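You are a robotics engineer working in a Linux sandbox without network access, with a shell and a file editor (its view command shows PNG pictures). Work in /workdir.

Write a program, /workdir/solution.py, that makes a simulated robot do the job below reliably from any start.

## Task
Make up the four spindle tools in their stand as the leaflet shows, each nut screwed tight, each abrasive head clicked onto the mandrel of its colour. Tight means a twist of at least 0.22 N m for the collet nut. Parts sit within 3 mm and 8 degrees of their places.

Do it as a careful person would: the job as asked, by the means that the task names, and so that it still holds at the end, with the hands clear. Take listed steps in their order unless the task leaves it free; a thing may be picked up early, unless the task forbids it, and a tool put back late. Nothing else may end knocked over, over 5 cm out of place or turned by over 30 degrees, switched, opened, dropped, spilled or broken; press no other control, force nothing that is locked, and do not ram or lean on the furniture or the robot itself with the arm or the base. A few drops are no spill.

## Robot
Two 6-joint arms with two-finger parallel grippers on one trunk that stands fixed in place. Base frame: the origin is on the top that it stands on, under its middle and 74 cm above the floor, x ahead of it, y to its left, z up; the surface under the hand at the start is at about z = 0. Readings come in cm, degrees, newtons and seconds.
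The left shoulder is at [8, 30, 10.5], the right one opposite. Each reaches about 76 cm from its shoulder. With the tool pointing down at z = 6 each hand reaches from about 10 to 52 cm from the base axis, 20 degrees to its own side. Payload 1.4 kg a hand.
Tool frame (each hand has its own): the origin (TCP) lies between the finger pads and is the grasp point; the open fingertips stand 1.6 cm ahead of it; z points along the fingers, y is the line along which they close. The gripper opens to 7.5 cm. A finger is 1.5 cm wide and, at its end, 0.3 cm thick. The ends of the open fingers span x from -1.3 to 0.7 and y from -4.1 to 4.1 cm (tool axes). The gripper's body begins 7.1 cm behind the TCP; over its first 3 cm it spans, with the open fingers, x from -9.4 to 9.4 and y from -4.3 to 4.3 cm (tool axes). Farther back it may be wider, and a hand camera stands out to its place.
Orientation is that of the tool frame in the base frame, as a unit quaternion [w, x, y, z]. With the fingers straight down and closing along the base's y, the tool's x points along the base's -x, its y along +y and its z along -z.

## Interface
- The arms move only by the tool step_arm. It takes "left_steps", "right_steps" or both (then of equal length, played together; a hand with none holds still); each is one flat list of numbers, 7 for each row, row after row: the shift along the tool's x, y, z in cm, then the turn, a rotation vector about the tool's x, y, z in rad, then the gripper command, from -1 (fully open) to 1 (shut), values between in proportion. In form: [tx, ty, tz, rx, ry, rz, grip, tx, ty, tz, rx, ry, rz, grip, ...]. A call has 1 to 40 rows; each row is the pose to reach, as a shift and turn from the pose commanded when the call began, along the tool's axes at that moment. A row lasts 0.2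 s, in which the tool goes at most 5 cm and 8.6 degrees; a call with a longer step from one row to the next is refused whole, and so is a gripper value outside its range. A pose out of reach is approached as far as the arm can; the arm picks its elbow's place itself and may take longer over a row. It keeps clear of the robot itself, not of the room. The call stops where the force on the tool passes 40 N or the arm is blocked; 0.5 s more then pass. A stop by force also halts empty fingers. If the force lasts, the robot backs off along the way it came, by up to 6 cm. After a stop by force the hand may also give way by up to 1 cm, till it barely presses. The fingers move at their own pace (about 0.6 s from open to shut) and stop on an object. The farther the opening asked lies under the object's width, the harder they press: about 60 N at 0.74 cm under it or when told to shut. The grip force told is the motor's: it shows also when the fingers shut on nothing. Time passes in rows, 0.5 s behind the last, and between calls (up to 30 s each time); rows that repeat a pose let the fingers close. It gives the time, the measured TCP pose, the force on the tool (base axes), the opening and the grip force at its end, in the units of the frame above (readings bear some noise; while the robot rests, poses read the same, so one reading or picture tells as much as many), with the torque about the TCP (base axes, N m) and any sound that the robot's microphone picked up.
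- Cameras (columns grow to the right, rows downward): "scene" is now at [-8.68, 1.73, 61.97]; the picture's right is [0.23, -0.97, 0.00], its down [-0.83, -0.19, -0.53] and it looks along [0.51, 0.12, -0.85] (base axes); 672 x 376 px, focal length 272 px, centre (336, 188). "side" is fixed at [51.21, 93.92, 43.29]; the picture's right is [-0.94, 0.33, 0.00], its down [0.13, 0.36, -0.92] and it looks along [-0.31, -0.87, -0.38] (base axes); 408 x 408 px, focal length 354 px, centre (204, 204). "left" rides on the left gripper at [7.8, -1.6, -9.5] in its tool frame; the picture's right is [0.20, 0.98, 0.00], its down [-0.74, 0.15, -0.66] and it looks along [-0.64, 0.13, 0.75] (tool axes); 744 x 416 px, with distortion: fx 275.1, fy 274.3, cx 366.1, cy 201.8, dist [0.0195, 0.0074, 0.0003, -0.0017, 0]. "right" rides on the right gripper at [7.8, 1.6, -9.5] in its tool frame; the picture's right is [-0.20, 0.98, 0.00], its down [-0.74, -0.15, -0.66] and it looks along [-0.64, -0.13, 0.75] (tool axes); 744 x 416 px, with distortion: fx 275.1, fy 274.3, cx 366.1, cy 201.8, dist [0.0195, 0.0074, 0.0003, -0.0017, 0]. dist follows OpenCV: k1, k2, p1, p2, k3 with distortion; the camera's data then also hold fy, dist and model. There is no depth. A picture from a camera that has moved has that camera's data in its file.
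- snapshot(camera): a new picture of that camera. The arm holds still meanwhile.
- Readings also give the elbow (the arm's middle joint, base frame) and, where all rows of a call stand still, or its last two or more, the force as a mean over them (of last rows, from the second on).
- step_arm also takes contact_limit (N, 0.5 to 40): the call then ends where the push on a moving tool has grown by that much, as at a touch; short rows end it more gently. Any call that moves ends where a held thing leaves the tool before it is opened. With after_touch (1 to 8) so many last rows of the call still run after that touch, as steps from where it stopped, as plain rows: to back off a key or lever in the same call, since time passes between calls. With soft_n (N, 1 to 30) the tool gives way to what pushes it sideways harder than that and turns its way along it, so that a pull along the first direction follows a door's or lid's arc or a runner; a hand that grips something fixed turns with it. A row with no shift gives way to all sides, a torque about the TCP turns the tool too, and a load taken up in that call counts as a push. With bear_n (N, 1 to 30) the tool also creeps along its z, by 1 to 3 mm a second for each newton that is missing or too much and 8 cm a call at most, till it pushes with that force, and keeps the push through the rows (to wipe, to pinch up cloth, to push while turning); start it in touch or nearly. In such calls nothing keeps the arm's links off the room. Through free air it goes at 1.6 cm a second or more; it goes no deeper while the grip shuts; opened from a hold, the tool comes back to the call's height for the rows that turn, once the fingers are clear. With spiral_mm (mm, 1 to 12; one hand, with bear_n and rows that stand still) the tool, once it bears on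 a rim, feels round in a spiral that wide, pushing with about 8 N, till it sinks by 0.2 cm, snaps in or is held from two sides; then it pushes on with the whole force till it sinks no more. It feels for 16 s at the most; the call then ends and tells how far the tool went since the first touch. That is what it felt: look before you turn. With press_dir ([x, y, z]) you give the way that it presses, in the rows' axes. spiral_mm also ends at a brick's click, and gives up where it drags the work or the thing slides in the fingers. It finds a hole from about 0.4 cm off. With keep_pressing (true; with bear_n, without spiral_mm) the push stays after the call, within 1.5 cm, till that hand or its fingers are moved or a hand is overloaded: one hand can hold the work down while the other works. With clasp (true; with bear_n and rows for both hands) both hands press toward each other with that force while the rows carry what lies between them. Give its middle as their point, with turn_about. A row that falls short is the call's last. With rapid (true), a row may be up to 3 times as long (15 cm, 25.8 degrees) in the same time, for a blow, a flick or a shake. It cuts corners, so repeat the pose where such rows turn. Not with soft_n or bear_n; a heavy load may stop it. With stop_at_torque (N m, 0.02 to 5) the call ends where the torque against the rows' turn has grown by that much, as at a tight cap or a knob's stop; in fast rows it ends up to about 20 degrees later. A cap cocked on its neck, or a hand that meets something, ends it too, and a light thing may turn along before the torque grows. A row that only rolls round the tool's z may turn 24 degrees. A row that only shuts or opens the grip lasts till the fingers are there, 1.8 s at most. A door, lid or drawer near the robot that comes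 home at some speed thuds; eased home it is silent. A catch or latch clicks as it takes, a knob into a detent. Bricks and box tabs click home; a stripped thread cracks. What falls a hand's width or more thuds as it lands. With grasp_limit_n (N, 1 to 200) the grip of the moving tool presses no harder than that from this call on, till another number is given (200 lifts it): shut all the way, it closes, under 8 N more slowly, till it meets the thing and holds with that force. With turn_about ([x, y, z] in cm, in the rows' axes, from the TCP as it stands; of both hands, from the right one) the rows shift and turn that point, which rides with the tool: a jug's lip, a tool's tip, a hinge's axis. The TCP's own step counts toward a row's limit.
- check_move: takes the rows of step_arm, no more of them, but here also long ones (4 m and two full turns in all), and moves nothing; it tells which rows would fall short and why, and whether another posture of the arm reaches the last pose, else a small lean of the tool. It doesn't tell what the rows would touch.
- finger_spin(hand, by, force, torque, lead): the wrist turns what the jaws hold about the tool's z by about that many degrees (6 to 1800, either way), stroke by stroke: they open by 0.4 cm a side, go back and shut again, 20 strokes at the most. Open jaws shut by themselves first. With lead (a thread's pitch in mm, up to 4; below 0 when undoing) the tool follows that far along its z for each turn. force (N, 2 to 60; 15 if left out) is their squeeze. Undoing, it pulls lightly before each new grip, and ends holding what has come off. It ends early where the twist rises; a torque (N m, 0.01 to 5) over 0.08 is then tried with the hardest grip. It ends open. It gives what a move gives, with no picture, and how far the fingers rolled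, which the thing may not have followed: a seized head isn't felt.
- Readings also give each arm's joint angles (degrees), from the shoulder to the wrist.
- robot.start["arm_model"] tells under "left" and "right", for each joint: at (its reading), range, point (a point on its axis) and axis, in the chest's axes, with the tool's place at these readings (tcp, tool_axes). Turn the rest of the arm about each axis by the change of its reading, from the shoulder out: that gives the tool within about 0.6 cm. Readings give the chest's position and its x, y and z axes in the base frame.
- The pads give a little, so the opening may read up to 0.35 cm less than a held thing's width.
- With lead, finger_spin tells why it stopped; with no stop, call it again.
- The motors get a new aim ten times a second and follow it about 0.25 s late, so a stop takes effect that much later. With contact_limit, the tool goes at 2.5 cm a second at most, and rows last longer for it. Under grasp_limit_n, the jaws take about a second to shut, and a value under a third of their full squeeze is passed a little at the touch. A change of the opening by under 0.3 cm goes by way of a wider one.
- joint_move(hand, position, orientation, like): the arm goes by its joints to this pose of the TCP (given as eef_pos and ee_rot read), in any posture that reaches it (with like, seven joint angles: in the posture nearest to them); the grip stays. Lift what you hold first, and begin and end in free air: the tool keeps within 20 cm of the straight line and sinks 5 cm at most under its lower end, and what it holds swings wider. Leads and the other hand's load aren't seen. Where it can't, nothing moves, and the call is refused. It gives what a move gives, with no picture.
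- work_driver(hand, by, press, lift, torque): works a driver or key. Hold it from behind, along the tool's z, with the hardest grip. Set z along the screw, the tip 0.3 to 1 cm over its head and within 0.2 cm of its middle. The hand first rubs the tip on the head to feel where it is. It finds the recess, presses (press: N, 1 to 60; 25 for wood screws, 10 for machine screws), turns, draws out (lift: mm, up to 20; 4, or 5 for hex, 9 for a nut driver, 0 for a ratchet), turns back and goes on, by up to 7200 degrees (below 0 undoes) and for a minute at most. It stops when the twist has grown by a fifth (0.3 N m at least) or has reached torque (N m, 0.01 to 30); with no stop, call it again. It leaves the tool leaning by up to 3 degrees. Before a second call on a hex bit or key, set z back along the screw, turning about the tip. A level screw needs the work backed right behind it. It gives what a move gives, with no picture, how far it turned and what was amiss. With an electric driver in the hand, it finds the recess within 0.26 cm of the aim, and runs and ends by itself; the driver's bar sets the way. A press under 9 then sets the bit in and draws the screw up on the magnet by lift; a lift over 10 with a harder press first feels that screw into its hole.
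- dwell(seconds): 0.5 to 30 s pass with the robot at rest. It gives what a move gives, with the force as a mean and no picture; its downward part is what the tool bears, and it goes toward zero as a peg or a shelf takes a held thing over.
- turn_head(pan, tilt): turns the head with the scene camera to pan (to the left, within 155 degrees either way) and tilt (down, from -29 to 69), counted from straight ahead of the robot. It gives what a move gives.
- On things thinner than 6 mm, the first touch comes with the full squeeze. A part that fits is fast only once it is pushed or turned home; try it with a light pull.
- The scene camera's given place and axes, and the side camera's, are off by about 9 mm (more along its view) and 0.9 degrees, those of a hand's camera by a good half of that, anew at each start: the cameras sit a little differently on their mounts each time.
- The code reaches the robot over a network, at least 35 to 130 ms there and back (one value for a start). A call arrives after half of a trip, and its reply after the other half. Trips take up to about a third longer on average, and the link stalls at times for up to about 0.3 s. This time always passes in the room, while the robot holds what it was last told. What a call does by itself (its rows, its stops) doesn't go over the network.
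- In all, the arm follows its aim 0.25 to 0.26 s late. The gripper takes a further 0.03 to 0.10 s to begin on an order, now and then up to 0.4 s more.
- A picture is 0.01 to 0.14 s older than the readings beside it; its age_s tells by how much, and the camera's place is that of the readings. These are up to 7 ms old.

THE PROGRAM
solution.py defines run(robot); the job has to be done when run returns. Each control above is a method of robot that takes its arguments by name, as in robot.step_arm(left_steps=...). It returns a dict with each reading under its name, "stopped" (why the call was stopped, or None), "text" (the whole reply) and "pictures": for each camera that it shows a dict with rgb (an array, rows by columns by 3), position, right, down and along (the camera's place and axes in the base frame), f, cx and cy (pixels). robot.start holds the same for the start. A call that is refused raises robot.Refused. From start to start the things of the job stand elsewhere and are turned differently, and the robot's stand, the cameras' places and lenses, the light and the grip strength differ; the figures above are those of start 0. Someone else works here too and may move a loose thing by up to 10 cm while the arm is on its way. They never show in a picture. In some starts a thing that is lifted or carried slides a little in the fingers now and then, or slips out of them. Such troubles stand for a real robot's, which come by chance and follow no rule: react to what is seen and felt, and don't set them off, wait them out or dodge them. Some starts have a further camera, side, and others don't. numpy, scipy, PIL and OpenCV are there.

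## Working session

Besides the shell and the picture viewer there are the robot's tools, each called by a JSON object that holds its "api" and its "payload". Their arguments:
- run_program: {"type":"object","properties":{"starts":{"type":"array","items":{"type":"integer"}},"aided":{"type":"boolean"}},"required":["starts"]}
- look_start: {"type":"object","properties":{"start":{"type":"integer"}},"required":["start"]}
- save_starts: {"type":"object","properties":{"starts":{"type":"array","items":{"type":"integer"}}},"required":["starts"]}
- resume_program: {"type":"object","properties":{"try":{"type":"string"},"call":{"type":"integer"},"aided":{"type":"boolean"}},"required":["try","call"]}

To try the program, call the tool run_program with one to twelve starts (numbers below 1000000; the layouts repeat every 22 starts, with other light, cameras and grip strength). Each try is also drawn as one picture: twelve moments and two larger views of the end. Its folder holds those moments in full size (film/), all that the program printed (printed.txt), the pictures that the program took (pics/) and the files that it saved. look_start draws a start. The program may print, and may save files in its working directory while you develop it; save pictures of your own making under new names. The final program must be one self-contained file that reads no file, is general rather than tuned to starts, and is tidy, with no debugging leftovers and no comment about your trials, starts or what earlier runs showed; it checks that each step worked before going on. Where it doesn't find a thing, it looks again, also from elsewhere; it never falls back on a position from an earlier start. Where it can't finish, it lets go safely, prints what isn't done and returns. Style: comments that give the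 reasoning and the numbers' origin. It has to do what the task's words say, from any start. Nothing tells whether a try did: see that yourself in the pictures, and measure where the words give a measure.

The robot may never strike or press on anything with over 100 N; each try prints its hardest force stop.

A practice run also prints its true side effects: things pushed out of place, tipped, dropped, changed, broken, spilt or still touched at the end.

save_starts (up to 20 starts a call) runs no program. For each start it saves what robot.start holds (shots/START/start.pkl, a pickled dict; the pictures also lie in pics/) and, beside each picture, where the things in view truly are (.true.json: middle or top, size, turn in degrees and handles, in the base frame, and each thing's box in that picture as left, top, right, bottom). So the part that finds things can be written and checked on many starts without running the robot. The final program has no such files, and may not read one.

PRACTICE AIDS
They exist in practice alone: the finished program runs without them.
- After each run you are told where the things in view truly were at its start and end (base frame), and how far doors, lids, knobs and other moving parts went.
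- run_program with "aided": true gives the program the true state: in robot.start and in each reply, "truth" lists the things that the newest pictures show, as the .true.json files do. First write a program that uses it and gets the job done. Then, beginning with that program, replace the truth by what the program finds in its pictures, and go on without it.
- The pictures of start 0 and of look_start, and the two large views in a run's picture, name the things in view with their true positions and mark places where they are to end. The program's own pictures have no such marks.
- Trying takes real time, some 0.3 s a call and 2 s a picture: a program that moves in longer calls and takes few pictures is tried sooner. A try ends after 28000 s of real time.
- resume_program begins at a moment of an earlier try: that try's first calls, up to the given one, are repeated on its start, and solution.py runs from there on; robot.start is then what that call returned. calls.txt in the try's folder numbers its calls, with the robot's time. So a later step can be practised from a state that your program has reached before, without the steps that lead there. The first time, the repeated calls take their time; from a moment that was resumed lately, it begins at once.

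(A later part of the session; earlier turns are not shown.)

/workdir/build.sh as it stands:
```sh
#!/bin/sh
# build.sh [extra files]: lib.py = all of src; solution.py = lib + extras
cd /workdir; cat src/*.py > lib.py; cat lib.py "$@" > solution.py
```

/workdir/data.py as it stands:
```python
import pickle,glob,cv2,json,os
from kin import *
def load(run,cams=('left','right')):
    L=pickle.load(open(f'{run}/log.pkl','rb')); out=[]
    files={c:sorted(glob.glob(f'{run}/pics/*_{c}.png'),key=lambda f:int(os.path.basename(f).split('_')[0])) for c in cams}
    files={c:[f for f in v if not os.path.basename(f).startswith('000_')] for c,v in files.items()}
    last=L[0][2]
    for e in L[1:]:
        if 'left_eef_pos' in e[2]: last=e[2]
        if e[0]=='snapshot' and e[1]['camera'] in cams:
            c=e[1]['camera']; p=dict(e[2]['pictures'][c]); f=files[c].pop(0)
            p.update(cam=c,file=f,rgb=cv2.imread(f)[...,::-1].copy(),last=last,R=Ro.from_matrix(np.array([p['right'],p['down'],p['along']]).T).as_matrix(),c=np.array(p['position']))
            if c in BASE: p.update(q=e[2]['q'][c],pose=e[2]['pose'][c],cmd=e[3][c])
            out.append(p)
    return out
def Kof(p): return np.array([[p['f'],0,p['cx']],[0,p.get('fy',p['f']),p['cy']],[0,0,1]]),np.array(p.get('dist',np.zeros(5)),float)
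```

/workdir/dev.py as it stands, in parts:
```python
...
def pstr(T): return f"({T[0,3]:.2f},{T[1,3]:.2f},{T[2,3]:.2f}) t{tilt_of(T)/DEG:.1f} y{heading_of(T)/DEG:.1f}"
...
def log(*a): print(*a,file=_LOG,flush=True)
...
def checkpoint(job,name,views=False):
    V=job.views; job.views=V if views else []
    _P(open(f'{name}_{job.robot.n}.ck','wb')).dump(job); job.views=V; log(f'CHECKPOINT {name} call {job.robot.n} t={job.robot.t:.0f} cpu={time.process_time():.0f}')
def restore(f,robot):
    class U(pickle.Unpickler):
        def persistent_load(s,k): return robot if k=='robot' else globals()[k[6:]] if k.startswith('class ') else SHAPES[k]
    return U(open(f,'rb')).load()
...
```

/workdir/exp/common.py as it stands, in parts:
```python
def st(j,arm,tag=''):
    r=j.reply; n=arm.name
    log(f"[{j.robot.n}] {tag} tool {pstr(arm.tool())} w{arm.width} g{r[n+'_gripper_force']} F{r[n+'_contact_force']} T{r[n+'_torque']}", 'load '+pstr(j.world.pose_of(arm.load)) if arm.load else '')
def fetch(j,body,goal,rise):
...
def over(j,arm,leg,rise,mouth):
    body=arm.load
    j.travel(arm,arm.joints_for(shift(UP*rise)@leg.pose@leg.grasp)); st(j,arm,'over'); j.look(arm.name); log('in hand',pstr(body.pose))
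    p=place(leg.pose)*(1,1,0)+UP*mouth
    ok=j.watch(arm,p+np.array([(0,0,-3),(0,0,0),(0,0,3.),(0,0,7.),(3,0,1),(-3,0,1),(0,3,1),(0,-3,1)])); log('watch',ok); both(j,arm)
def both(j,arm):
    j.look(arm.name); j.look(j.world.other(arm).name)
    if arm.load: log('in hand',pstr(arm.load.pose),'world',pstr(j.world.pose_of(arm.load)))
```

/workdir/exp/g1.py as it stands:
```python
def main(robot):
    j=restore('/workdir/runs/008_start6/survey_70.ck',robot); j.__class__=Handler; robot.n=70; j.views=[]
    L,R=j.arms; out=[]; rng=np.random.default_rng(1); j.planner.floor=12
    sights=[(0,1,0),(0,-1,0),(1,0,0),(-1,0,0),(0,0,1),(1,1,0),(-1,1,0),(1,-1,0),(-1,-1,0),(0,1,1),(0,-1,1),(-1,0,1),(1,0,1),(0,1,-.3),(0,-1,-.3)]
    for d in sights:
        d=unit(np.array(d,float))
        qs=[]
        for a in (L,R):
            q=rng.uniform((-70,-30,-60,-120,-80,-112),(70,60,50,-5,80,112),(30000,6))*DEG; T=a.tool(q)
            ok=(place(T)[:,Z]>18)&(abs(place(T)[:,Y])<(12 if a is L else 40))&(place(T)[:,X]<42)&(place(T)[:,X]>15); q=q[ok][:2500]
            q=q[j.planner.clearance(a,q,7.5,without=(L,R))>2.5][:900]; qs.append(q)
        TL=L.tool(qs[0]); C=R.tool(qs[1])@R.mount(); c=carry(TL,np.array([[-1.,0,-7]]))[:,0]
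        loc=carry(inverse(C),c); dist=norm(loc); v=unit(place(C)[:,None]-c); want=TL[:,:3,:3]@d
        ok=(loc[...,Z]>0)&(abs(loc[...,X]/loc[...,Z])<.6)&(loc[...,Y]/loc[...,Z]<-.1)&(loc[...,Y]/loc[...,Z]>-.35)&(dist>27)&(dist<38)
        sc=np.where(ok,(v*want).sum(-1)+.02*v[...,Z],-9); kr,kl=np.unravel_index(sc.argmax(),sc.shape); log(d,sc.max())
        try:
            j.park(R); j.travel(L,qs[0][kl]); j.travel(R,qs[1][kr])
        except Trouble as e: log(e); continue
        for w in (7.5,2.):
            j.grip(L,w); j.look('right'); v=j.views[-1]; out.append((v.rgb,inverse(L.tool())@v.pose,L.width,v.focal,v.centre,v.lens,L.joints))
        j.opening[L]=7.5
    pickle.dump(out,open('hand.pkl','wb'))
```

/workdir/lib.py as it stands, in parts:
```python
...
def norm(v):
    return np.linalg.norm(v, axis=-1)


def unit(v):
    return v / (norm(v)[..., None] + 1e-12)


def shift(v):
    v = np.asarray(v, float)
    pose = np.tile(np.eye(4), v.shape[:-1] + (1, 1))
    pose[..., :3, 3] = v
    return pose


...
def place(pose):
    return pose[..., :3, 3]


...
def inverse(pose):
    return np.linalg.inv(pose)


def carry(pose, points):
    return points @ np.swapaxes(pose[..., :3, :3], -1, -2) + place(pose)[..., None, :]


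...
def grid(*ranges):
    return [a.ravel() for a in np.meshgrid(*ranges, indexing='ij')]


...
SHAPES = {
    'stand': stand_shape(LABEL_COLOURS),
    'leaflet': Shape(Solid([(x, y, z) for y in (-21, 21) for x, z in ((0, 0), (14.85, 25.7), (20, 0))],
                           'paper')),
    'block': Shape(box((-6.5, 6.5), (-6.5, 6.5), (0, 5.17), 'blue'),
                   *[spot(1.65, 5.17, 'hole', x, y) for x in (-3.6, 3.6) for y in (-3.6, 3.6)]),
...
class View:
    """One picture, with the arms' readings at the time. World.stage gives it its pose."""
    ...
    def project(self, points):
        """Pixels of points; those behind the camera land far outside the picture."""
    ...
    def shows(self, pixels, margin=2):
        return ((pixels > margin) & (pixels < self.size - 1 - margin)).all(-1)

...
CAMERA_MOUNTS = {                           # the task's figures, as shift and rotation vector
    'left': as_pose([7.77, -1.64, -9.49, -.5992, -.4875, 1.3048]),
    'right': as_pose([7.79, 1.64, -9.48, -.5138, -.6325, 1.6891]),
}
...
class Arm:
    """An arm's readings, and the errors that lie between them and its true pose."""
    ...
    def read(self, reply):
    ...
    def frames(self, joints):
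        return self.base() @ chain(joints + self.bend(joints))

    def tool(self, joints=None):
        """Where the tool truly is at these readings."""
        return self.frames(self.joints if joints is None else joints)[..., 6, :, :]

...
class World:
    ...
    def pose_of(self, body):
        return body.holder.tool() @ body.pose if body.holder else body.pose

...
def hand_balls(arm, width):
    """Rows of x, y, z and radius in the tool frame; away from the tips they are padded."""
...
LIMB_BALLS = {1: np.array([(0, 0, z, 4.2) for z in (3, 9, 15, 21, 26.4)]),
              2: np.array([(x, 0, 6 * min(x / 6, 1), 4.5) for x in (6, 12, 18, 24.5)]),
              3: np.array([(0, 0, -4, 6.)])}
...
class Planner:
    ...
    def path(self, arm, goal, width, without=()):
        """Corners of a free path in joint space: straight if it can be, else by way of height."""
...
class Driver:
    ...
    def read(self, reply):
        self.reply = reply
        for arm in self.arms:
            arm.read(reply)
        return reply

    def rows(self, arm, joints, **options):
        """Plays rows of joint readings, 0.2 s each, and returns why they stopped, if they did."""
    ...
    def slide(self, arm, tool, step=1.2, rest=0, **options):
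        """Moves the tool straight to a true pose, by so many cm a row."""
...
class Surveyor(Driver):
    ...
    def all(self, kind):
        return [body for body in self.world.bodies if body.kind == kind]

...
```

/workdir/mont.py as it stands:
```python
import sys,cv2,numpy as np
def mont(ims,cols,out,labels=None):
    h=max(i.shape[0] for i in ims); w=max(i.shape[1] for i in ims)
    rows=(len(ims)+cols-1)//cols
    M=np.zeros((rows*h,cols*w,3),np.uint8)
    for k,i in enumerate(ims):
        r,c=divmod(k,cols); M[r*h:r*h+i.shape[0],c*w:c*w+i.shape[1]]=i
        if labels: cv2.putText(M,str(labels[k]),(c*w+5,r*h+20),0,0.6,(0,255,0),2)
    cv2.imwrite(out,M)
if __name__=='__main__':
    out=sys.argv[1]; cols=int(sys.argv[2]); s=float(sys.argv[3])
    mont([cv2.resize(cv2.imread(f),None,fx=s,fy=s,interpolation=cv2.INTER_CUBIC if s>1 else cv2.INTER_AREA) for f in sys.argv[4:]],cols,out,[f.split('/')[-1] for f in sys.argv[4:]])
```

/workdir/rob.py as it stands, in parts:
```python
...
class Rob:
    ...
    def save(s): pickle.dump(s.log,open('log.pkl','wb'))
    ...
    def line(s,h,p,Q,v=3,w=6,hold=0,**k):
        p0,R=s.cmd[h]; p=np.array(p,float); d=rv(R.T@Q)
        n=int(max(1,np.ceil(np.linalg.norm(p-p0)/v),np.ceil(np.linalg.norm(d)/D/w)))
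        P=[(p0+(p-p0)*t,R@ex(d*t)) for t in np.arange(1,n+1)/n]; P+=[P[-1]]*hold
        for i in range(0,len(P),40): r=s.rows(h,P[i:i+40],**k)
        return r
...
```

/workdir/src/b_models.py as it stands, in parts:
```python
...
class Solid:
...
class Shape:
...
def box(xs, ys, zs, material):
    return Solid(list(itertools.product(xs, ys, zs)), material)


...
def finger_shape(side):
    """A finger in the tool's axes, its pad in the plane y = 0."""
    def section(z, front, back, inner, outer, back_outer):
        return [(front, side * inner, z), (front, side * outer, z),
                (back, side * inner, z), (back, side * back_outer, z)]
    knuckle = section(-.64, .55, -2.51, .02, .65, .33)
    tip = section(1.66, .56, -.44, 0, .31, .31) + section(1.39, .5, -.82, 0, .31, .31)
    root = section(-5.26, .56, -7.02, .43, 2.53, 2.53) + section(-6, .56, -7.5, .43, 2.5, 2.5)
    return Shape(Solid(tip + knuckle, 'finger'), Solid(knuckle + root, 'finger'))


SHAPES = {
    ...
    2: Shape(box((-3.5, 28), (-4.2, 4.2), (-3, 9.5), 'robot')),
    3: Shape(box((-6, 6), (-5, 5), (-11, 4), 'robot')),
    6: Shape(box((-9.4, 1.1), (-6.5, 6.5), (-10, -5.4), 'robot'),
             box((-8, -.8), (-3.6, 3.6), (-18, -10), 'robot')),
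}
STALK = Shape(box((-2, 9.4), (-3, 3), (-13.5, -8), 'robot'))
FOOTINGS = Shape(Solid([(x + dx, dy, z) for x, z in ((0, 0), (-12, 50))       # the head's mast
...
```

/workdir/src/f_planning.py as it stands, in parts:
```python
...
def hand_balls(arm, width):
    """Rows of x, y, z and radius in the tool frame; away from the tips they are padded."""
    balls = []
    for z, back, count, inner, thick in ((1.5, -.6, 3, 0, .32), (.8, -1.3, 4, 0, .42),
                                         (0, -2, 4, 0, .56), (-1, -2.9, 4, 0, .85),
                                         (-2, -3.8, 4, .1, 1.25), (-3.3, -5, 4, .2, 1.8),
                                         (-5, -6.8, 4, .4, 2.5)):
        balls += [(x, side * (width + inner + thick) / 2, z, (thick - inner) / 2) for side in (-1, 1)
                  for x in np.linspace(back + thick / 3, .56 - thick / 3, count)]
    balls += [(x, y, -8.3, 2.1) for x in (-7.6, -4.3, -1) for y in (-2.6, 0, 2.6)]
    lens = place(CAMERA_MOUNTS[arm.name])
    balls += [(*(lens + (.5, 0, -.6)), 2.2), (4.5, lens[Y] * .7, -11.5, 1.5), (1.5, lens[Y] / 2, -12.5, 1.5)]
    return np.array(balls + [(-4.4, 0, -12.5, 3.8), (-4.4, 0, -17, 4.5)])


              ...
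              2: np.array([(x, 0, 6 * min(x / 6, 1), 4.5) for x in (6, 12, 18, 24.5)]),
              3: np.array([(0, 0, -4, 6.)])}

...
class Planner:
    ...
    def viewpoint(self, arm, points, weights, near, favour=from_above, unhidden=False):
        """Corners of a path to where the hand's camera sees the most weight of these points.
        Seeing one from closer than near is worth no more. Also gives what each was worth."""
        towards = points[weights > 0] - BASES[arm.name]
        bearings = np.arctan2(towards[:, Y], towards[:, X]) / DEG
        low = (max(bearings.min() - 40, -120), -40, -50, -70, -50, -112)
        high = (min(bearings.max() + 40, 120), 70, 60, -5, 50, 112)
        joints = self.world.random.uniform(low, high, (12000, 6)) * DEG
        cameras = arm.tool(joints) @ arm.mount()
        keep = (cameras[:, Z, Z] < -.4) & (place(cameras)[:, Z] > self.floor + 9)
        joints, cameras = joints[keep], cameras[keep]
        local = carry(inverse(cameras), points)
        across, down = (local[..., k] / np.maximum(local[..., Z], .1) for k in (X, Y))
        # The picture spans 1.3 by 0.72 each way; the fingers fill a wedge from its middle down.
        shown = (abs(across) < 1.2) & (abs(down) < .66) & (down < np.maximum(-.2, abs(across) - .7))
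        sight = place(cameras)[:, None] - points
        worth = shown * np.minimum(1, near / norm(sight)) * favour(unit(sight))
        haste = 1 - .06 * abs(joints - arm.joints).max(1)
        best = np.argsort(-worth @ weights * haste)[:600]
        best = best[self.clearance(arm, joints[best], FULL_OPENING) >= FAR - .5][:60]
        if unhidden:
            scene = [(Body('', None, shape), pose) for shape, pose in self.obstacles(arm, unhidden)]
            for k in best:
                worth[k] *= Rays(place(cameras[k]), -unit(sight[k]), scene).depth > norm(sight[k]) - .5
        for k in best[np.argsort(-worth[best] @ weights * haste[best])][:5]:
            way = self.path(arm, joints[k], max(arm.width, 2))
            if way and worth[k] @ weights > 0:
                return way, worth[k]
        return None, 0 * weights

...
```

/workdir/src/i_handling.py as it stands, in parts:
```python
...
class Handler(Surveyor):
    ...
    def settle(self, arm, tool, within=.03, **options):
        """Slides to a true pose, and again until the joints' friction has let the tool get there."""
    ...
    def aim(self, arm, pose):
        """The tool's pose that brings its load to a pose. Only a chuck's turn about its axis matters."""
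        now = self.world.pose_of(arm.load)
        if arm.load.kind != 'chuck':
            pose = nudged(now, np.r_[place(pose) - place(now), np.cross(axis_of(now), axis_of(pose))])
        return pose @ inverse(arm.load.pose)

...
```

```bash
cd /workdir && cat runs/012_start6/log.txt | cut -c1-100 | head -60; python3 - <<'E'
import pickle,cv2
from mont import mont
O=pickle.load(open('runs/012_start6/hand.pkl','rb'))
mont([cv2.resize((255*(o[0][...,::-1]/255.)**.6).astype('uint8'),None,fx=.75,fy=.75) for o in O[::2]],3,'tmp/a.png',list(range(20)))
E
```

```text
[0. 1. 0.] 0.9904689370402057
  [75] right  0.10/0.24 blo92:1.00 sho48:0.96 chu61:0.89 chu60:0.92
  [77] right  0.01/0.04 blo92:1.00 sho48:0.96 chu58:0.84 chu60:0.92
[ 0. -1.  0.] 1.0126120881093568
  [83] right  0.08/0.13 sta654:0.83 blo69:0.99 lea71:0.93 chu67:0.76 chu79:0.67
  [85] right  0.01/0.01 sta650:0.82 blo69:0.99 lea71:0.90 chu67:0.75 chu76:0.64
[1. 0. 0.] 1.0081592204191137
  [90] right  0.01/0.10 blo77:1.00 lea86:0.67 chu62:0.87 chu31:0.65
  [92] right  0.01/0.06 blo85:1.00 lea89:0.78 chu75:0.72
[-1.  0.  0.] 1.011101406577322
  [97] right  0.09/0.38 sta324:0.88 lea172:0.71 chu32:0.97 fla41:1.00 dis57:1.00 nut53:1.00 nut49:1.
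  [99] right  0.01/0.04 sta379:0.84 lea171:0.70 chu32:0.94 fla40:1.00 dis49:1.00 nut52:1.00 nut50:0.
[0. 0. 1.] 1.0028709738551111
  [104] right  0.04/0.17 
  [106] right  0.00/0.00 
[0.71 0.71 0.  ] 1.000971466107887
  [112] right  0.05/0.16 sta174:0.97 lea60:0.48 lon85:0.98 fla40:1.00 dis59:0.92
  [114] right  0.01/0.01 sta172:0.95 lea71:0.56 lon85:0.96 fla44:0.91 dis61:0.89
[-0.71  0.71  0.  ] 1.010900822571102
  [120] right  0.05/0.35 blo60:0.98 lea43:0.60 chu63:0.90 chu68:0.94 chu58:0.86 nut32:1.00
  [122] right  0.00/0.02 blo75:0.91 lea42:0.31 sho33:0.94 chu63:0.90 chu68:0.93 chu58:0.83 nut32:1.0
[ 0.71 -0.71  0.  ] 1.0126840990581258
  [128] right  0.05/0.17 lea36:1.00 chu30:0.93 fla38:1.00 nut50:1.00
  [130] right  0.00/0.02 lea43:1.00 chu30:0.93 fla38:1.00 nut46:0.96 nut50:1.00
[-0.71 -0.71  0.  ] 1.0128872067854877
  [135] right  0.01/0.04 sta617:0.80 blo29:1.00 lea52:0.58 rac34:0.94 fla37:1.00
  [137] right  0.01/0.01 sta619:0.80 blo28:1.00 lea67:0.69 rac34:0.94 fla37:1.00
[0.   0.71 0.71] 1.0056300684579802
  [142] right  0.03/0.13 sta425:0.87 chu56:0.86 chu58:0.76 nut46:0.96 col31:0.94
  [144] right  0.02/0.04 sta455:0.85 chu37:0.97 chu56:0.89 chu58:0.81 nut42:0.95 col31:0.94
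[ 0.   -0.71  0.71] 1.0059741546866088
  [149] right  0.06/0.28 sta369:0.78 blo47:0.87 lea79:0.75 sho34:0.97 chu69:0.84 chu63:0.87 nut46:0.
  [151] right  0.02/0.04 sta395:0.80 blo48:0.88 lea78:0.81 sho35:0.97 chu69:0.87 chu63:0.90 nut46:0.
[-0.71  0.    0.71] 1.008704616375321
  [156] right  0.07/0.40 sta697:0.69 blo153:0.98 sho82:0.94 chu62:0.84 chu51:0.76 chu60:0.75 col29:0
  [158] right  0.00/0.01 sta698:0.68 blo165:0.98 sho83:0.96 chu62:0.92 chu39:0.82 chu64:0.69 col29:0
[0.71 0.   0.71] 1.006938077738944
  [164] right  0.08/0.19 sta913:0.79 blo135:1.00 lea58:0.81 rac75:1.00 lon58:0.98 chu72:0.85 chu36:0
  [166] right  0.02/0.02 sta910:0.80 blo134:0.99 lea55:0.78 rac74:0.99 lon59:0.98 yel26:0.69 chu72:0
[ 0.    0.96 -0.29] 1.011734950958382
  [172] right  0.13/0.28 sta122:0.94 lea97:0.89 chu29:0.83 nut41:1.00 col26:0.92
  [174] right  0.03/0.03 sta122:0.90 lea96:0.90 chu29:0.79 nut41:1.00 col26:0.92
[ 0.   -0.96 -0.29] 1.0073875348380388
  [179] right  0.07/0.12 sta402:0.85 blo132:0.95 chu71:0.92 chu66:0.94 chu55:0.89 chu79:0.77 nut51:0
  [181] right  0.01/0.02 sta402:0.87 blo132:0.96 chu71:0.89 chu66:0.92 chu65:0.91 chu79:0.77 nut51:0
```

View /workdir/tmp/a.png

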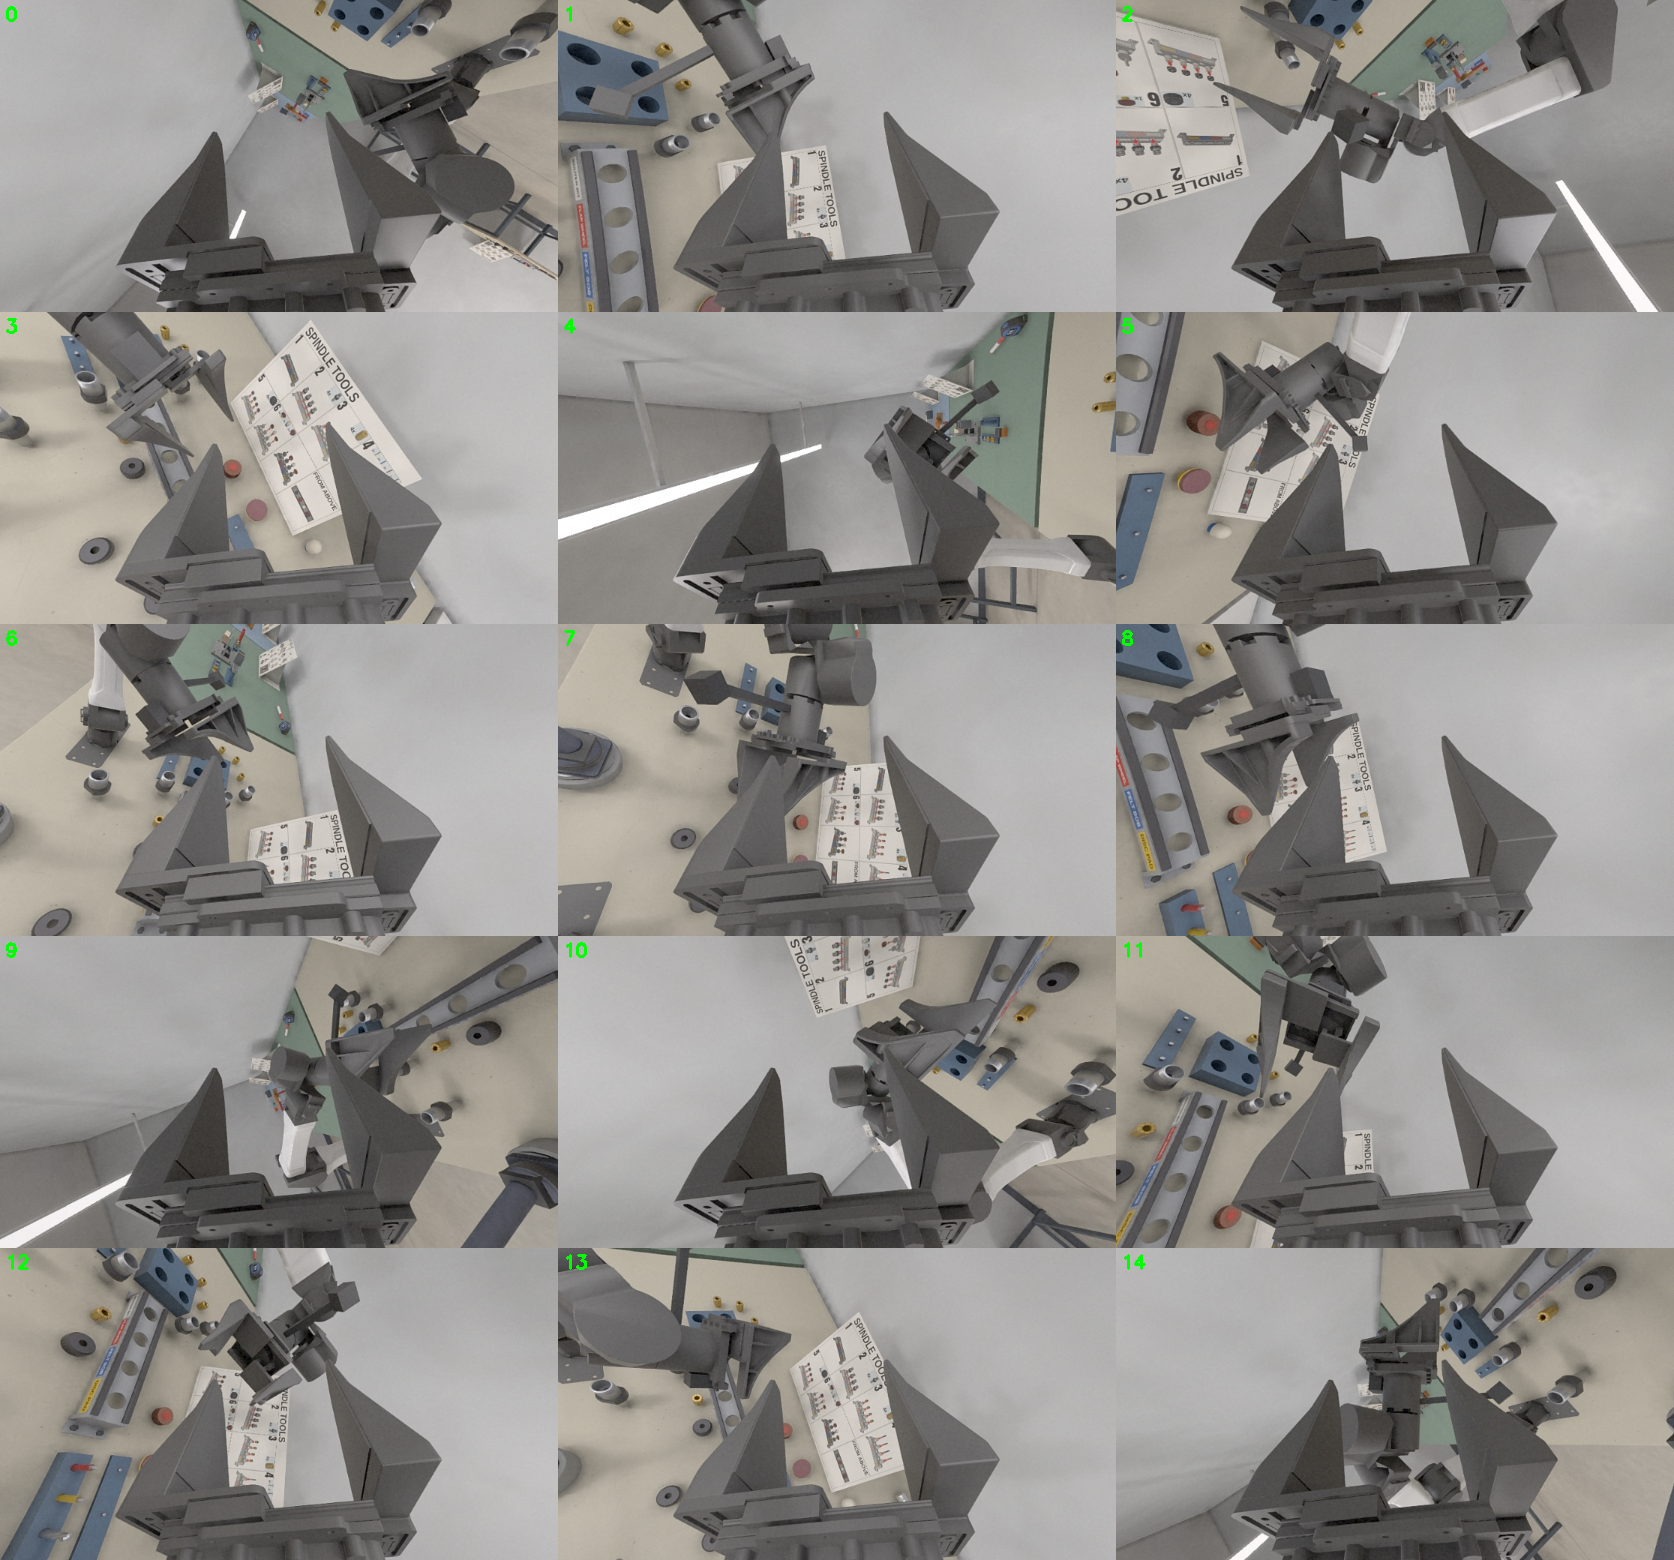

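```bash
cd /workdir && export OMP_NUM_THREADS=1 && cat > tmp/t7.py <<'E'
import sys; sys.path.insert(0,'/workdir')
from dbg import *
O=pickle.load(open('runs/012_start6/hand.pkl','rb'))
def V(o):
    v=View.__new__(View); v.rgb,v.pose,v.w,v.focal,v.centre,v.lens,v.q=o; v.size=np.array([744,416]); return v
xs,ys,zs=np.arange(-13,12,.2),np.arange(-10,10,.2),np.arange(-21,3,.2)
P=np.stack(grid(xs,ys,zs),-1).astype(np.float32); ims=[]; arm=Arm('left')
for par in (0,1):
    out=np.zeros(len(P),np.int8)
    for o in O[par::2]:
        v=V(o); g=cv2.GaussianBlur(v.rgb.astype(np.float32),(0,0),.6); b=g.max(2); bright=(b>100)|((g.max(2)-g.min(2))>16)
        bright=cv2.erode(bright.astype(np.uint8),np.ones((2,2)))>0
        u=v.project(P); ok=v.shows(u); u=np.clip(u+.5,0,v.size-1).astype(int); out+=ok&bright[u[:,1],u[:,0]]
    M=(out<1).reshape(len(xs),len(ys),len(zs)); B=hand_balls(arm,v.w); np.save(f'tmp/hull{par}.npy',M)
    for ax,(a,b),(ia,ib) in ((1,(xs,zs),(0,2)),(0,(ys,zs),(1,2)),(2,(xs,ys),(0,1))):
        S=(M[:,:,zs>-12] if ax==2 else M).sum(ax); I=np.clip(255-(S>0)*60-S*3,0,255).astype(np.uint8).T; I=cv2.cvtColor(cv2.resize(I,None,fx=5,fy=5,interpolation=0),cv2.COLOR_GRAY2BGR)
        f=lambda p,q:(int((p-a[0]+.1)*25),int((q-b[0]+.1)*25))
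        for k in range(-20,13,2):
            cv2.line(I,f(k,-30),f(k,30),(255,200,120),1); cv2.line(I,f(-30,k),f(30,k),(255,200,120),1); cv2.putText(I,str(k),(f(k,0)[0],12),0,.4,(255,0,0)); cv2.putText(I,str(k),(0,f(0,k)[1]),0,.4,(255,0,0))
        for c in B: cv2.circle(I,f(c[ia],c[ib]),int(c[3]*25),(0,0,255),1)
        ims.append(I)
mont(ims,3,'tmp/a.png')
E
python3 tmp/t7.py
```

```text
(no output)
```

View /workdir/tmp/a.png

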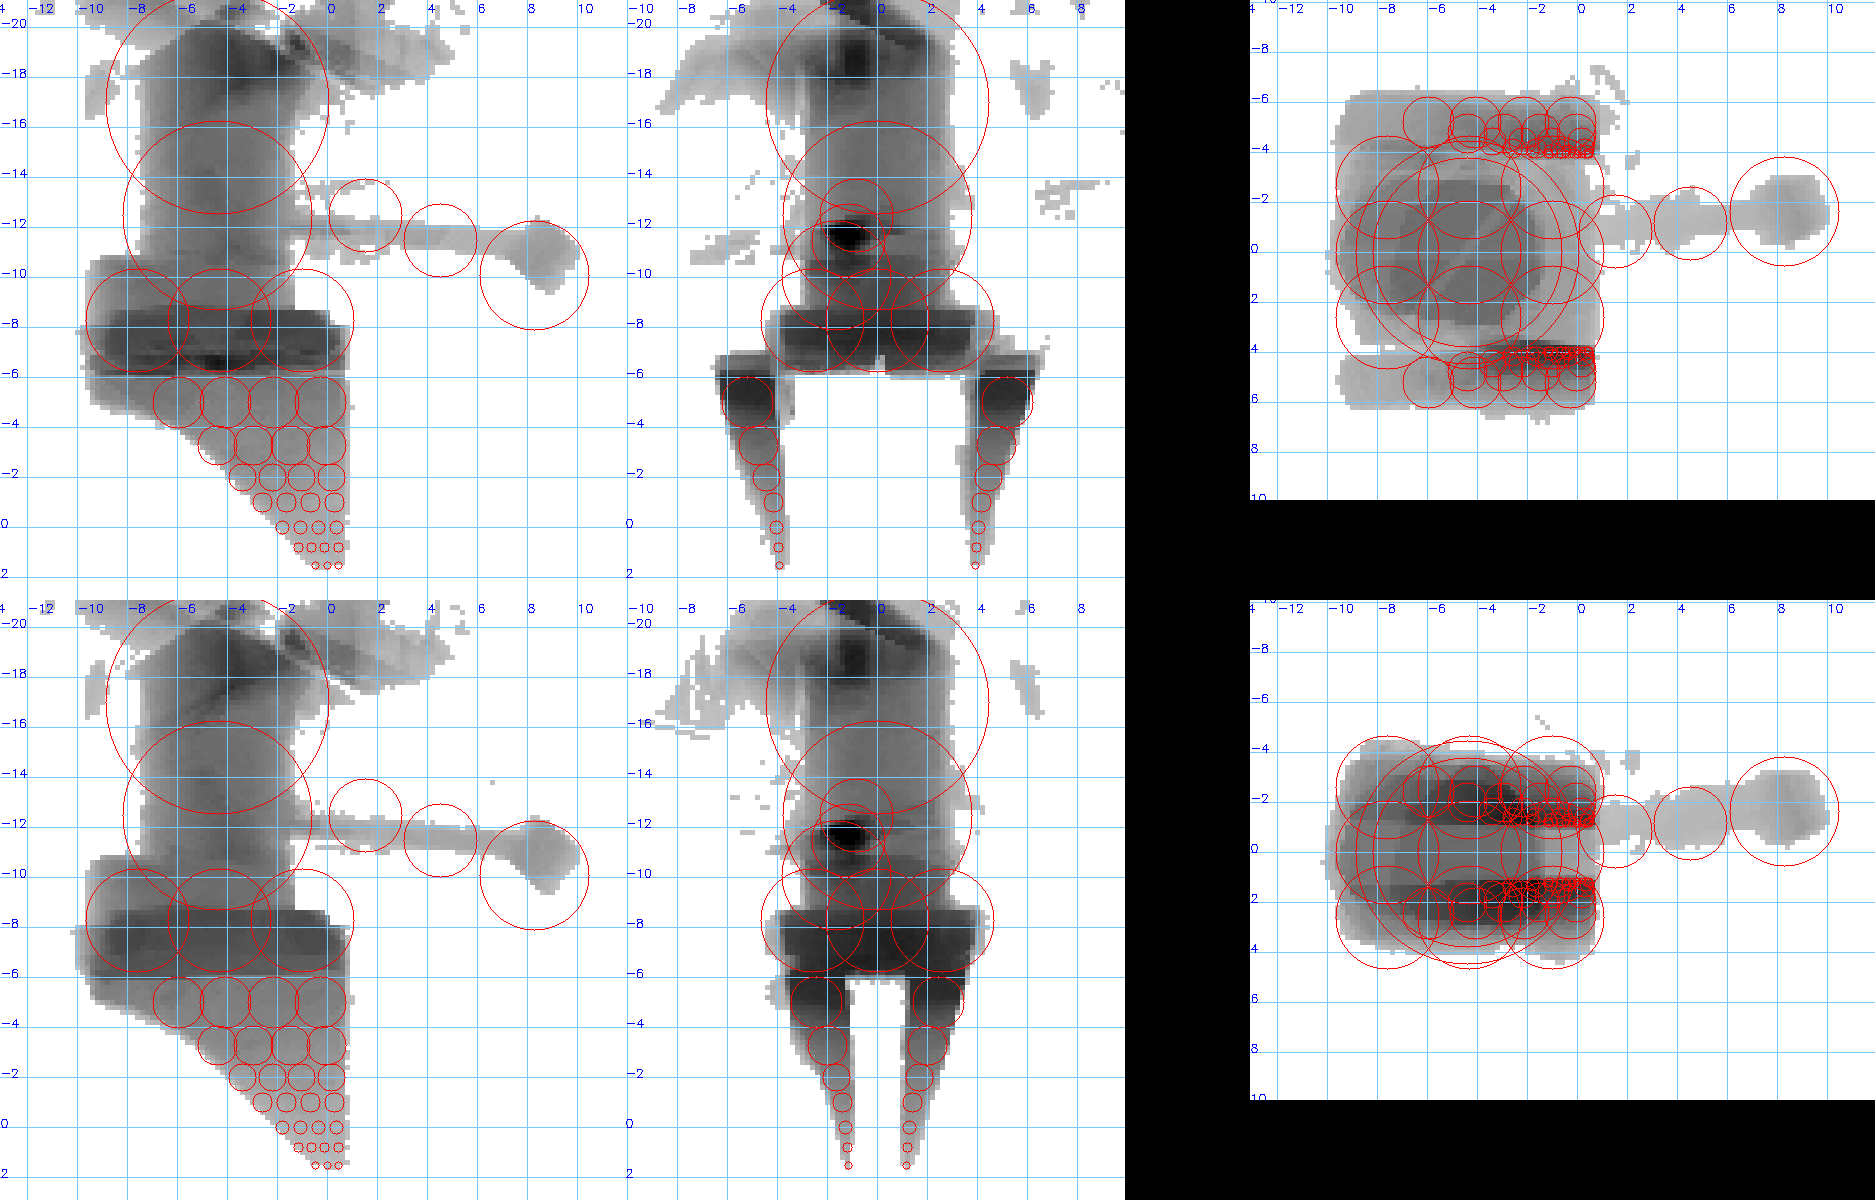

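```bash
cd /workdir && export OMP_NUM_THREADS=1 && cat > tmp/t8.py <<'E'
import sys; sys.path.insert(0,'/workdir')
from dbg import *
O=pickle.load(open('runs/012_start6/hand.pkl','rb'))
class U(pickle.Unpickler):
    def persistent_load(s,k): return None if k=='robot' else globals()[k[6:]] if k.startswith('class ') else SHAPES[k]
arm=U(open('runs/008_start6/survey_70.ck','rb')).load().arms[0]
def V(o):
    v=View.__new__(View); v.rgb,v.pose,v.w,v.focal,v.centre,v.lens,v.q=o; v.size=np.array([744,416]); return v
xs,ys,zs=np.arange(-12,12,.25),np.arange(-10,10,.25),np.arange(-14,10,.25)
P=np.stack(grid(xs,ys,zs),-1).astype(np.float32); ims=[]
for fr,off in ((3,(0,0,0)),(2,(18,0,4))):
    out=np.zeros(len(P),np.int8); seen=out.copy()
    for o in O[::2]:
        v=V(o); F=arm.frames(v.q); v.pose=inverse(F[fr]@shift(off))@F[6]@v.pose; g=cv2.GaussianBlur(v.rgb.astype(np.float32),(0,0),.6); b=g.max(2); bright=(b>100)|((g.max(2)-g.min(2))>16)
        if fr==2: bright=(g.max(2)-g.min(2))>16
        bright=cv2.erode(bright.astype(np.uint8),np.ones((2,2)))>0
        u=v.project(P); ok=v.shows(u); u=np.clip(u+.5,0,v.size-1).astype(int); out+=ok&bright[u[:,1],u[:,0]]
    M=(out<1).reshape(len(xs),len(ys),len(zs)); B=LIMB_BALLS[fr]-(*off,0)
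    for ax,(a,b),(ia,ib) in ((1,(xs,zs),(0,2)),(0,(ys,zs),(1,2)),(2,(xs,ys),(0,1))):
        S=M.sum(ax); I=np.clip(255-(S>0)*40-S*4,0,255).astype(np.uint8).T; I=cv2.cvtColor(cv2.resize(I,None,fx=5,fy=5,interpolation=0),cv2.COLOR_GRAY2BGR)
        f=lambda p,q:(int((p-a[0]+.1)*20),int((q-b[0]+.1)*20))
        for k in range(-20,13,2):
            cv2.line(I,f(k,-30),f(k,30),(255,200,120),1); cv2.line(I,f(-30,k),f(30,k),(255,200,120),1); cv2.putText(I,str(k),(f(k,0)[0],12),0,.4,(255,0,0)); cv2.putText(I,str(k),(0,f(0,k)[1]),0,.4,(255,0,0))
        for c in B: cv2.circle(I,f(c[ia],c[ib]),int(c[3]*20),(0,0,255),1)
        ims.append(I)
mont(ims,3,'tmp/a.png')
E
python3 tmp/t8.py
```

```text
(no output)
```

View /workdir/tmp/a.png

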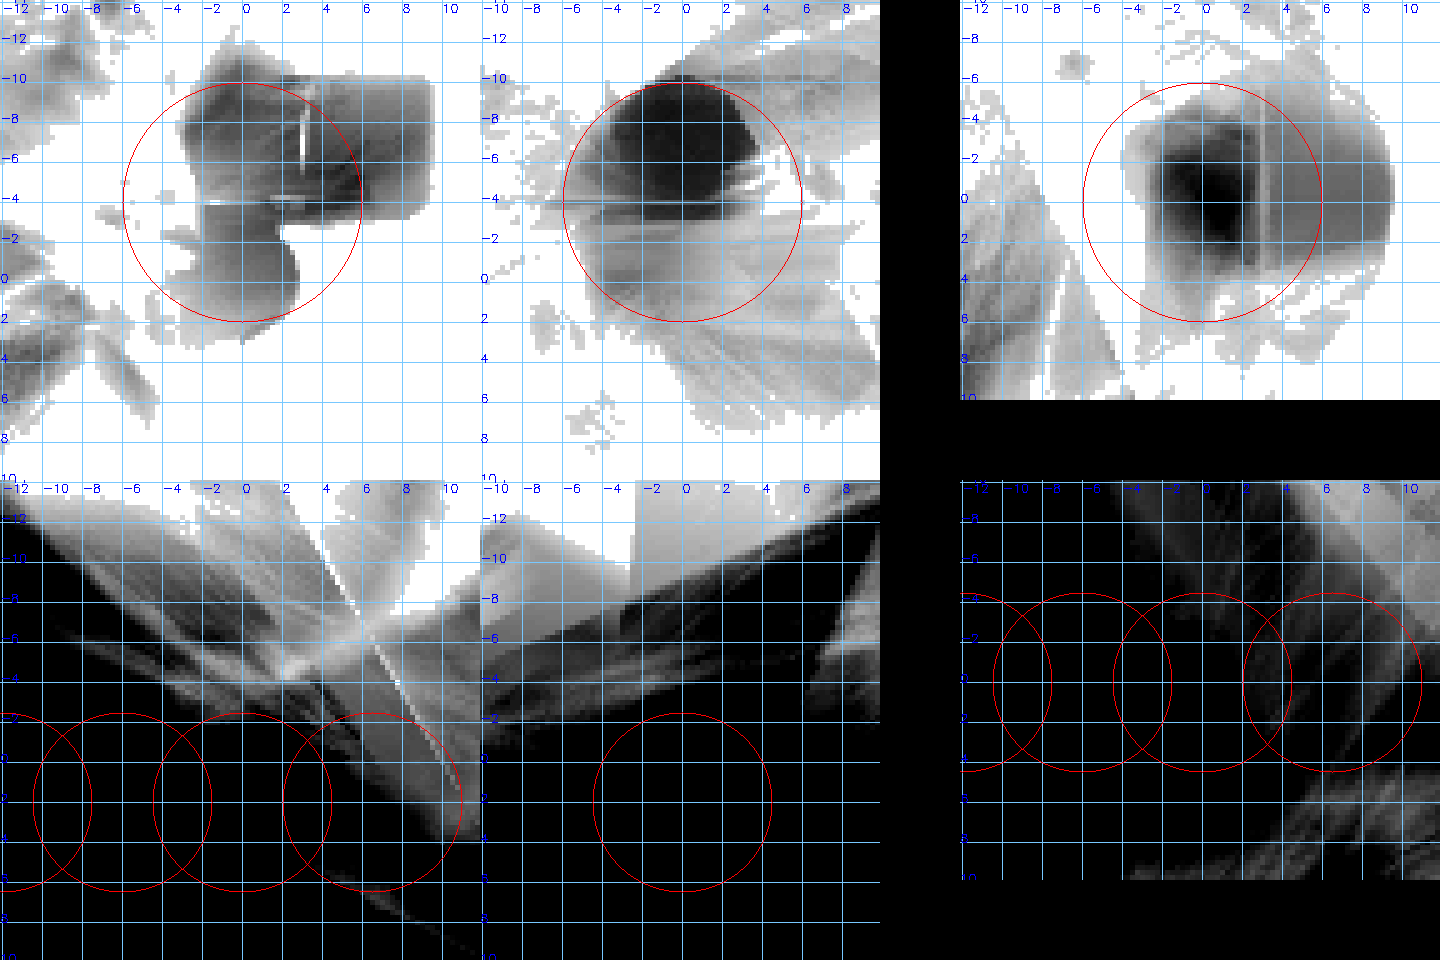

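```bash
cd /workdir && export OMP_NUM_THREADS=1 && cat > sub.py <<'E'
def sub(f,a,b):
    f='/workdir/'+f; s=open(f).read(); assert s.count(a)==1,(f,a,s.count(a)); open(f,'w').write(s.replace(a,b))
E
python3 - <<'E'
from sub import sub
sub('src/f_planning.py','''                                         (-2, -3.8, 4, .1, 1.25), (-3.3, -5, 4, .2, 1.8),
                                         (-5, -6.8, 4, .4, 2.5)):''','''                                         (-2, -3.9, 4, .1, 1.25), (-3.3, -5.4, 4, .2, 1.85),
                                         (-4.6, -8, 5, .3, 2.4), (-5.8, -9.8, 6, .2, 2.75)):''')
sub('src/f_planning.py','''    balls += [(x, y, -8.3, 2.1) for x in (-7.6, -4.3, -1) for y in (-2.6, 0, 2.6)]
    lens = place(CAMERA_MOUNTS[arm.name])
    balls += [(*(lens + (.5, 0, -.6)), 2.2), (4.5, lens[Y] * .7, -11.5, 1.5), (1.5, lens[Y] / 2, -12.5, 1.5)]
    return np.array(balls + [(-4.4, 0, -12.5, 3.8), (-4.4, 0, -17, 4.5)])
''','''    balls += [(x, y, -7.6, 1.7) for x in np.linspace(-8.5, -.4, 5) for y in (-3.1, -1, 1, 3.1)]
    side = place(CAMERA_MOUNTS[arm.name])[Y]
    balls += [(8.5, side, -10.8, 2.1)] + [(x, side * (x + 4) / 12, -11.7, 1.4) for x in (0, 2, 4, 6)]
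    return np.array(balls + [(-8, 0, -9.8, 2.3), (-4.4, 0, -11.5, 3.7), (-4.4, 0, -15.5, 3.7)])
''')
sub('src/f_planning.py','''3: np.array([(0, 0, -4, 6.)])}''','''3: np.array([(0, 0, -7, 4.2), (6.7, 0, -6.7, 4.7)])}''')
sub('src/b_models.py','''    3: Shape(box((-6, 6), (-5, 5), (-11, 4), 'robot')),
    6: Shape(box((-9.4, 1.1), (-6.5, 6.5), (-10, -5.4), 'robot'),
             box((-8, -.8), (-3.6, 3.6), (-18, -10), 'robot')),''','''    3: Shape(box((-4, 4), (-4.5, 4.5), (-11, 4), 'robot'), box((3, 9.8), (-4, 4), (-10.6, -2.8), 'robot')),
    6: Shape(box((-9.8, 1.1), (-6.5, 6.5), (-9, -5.4), 'robot'),
             box((-9.6, -.8), (-3.6, 3.6), (-18, -9), 'robot')),''')
sub('src/b_models.py','''STALK = Shape(box((-2, 9.4), (-3, 3), (-13.5, -8), 'robot'))''','''STALK = Shape(box((-2, 10), (-3.2, 3.2), (-13, -9), 'robot'))''')
sub('src/b_models.py','''    root = section(-5.26, .56, -7.02, .43, 2.53, 2.53) + section(-6, .56, -7.5, .43, 2.5, 2.5)
    return Shape(Solid(tip + knuckle, 'finger'), Solid(knuckle + root, 'finger'))''','''    root = section(-5.26, .56, -7.02, .43, 2.53, 2.53) + section(-6, .56, -7.5, .43, 2.5, 2.5)
    heel = section(-3.2, -4.8, -5.2, .4, 1.6, 1.6) + section(-5, -5, -9.7, .3, 2.5, 2.6)
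    return Shape(Solid(tip + knuckle, 'finger'), Solid(knuckle + root, 'finger'),
                 Solid(heel + section(-6, -5, -9.7, .3, 2.5, 2.6), 'robot'))''')
# views: keep the target away from the rim of the picture
sub('src/f_planning.py','''        worth = shown * np.minimum(1, near / norm(sight)) * favour(unit(sight))''','''        worth = shown * np.minimum(1, near / norm(sight)) * favour(unit(sight)) / (1 + .3 * across**2)''')
E
cat > exp/m3.py <<'E'
def main(robot):
    j=restore('/workdir/runs/011_start6/shank_173.ck',robot); robot.n=173
    try:
        c=j.all('chuck')[0]; k=j.all('collet')[1]; m=j.all('red mandrel')[0]
        n=j.all('nut')[3]
        def at(h): return shift(np.r_[carry(m.pose,np.array([[0,0,8.3]]))[0][:2],h])
        top=place(m.pose)[Z]+8.3
        arm,leg=fetch(j,n,at(10),top+1.5-10); over(j,arm,leg,top+1.5-10,top-2)
        for h in (top,top-1.5):
            j.settle(arm,j.aim(arm,at(h)),.07); st(j,arm,f'h{h}'); both(j,arm); log('pin',pstr(at(0)))
        def at(h): return shift(np.r_[place(k.pose)[:2],h])
        for i in range(3):
            j.slide(arm,j.aim(arm,at(8.5)),.2,contact_limit=9); st(j,arm,'down'); both(j,arm)
            if place(j.world.pose_of(n))[Z]<11.2: break
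            j.rows(arm,[arm.joints]*3,bear_n=8,spiral_mm=3,press_dir=(-arm.tool()[Z,:3]).tolist()); st(j,arm,'spiral'); both(j,arm)
    finally:
        checkpoint(j,'end')
E
./build.sh dev.py exp/common.py exp/m3.py
cat > lg.sh <<'E'
#!/bin/sh
# lg.sh run: the log without the picture lines
grep -v '^  \[[0-9]*\] \(left\|right\|scene\|side\)' /workdir/runs/$1/log.txt | sed -e "s/the force on the tool changed by as much as was asked; the commanded pose now lies on the row's line, as far along as the tool got/TOUCH/g" | cut -c1-${2:-260}
E
chmod +x lg.sh
```

```text
(no output)
```

{"api": "resume_program", "payload": {"try": "011_start6", "call": 173}}

```text
start 6: the program ran to its end; ended at 397 s after 30 calls; force stops 0; side effects: tr nut0 is still touched; picture: runs/013_start6/film.png
truly, at the start (base frame, cm): collet chuck middle [24.8, 17.9, 4.8], turned 79.0 degrees; spring collet middle [39.3, 43.8, 1.7], turned -127.0 degrees; router bit middle [32.5, -29.3, 4.9], turned -90.0 degrees; collet chuck middle [49.5, 23.5, 4.8], turned -158.0 degrees; spring collet middle [48.7, 34.1, 1.7], turned -151.0 degrees; red mandrel middle [32.5, -20.3, 4.6], turned -90.0 degrees; collet chuck middle [41.7, 17.8, 4.8], turned 25.0 degrees; spring collet middle [26.7, 8.6, 1.7], turned 175.0 degrees; blue mandrel middle [32.5, -33.8, 4.6], turned -90.0 degrees; collet chuck middle [12.2, 12.2, 4.8], turned 150.0 degrees; spring collet middle [45.9, 41.8, 1.7], turned -64.0 degrees; yellow mandrel middle [32.5, -24.8, 4.6], turned -90.0 degrees; collet nut middle [17.6, -12.7, 1.2], turned -30.0 degrees; collet nut middle [26.3, 0.9, 1.2], turned -58.0 degrees; flap wheel middle [45.3, -6.9, 1.9], turned -8.0 degrees; collet nut middle [23.5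, -24.8, 1.2], turned 34.0 degrees
truly, at the end (base frame, cm): collet chuck middle [33.0, 6.2, 6.2], turned 88.0 degrees; spring collet middle [39.3, 43.8, 1.7], turned -127.0 degrees; router bit middle [32.5, -29.3, 4.9], turned -90.0 degrees; collet chuck middle [49.5, 23.5, 4.8], turned -158.0 degrees; spring collet middle [48.7, 34.1, 1.7], turned -151.0 degrees; red mandrel middle [33.1, 6.1, 11.8], turned -59.0 degrees; collet chuck middle [41.7, 17.8, 4.8], turned 25.0 degrees; spring collet middle [33.1, 6.1, 10.5], turned 113.0 degrees; blue mandrel middle [32.5, -33.8, 4.6], turned -90.0 degrees; collet chuck middle [12.2, 12.2, 4.8], turned 150.0 degrees; spring collet middle [45.9, 41.8, 1.7], turned -64.0 degrees; yellow mandrel middle [32.5, -24.8, 4.6], turned -90.0 degrees; collet nut middle [33.0, 6.2, 11.8], turned 27.0 degrees; collet nut middle [26.3, 0.9, 1.2], turned -58.0 degrees; flap wheel middle [45.3, -6.9, 1.9], turned -8.0 degrees; collet nut middle [23.5, -24.8, 1.2], turned 34.0 degrees
calls 203 t=396 cpu=5
```

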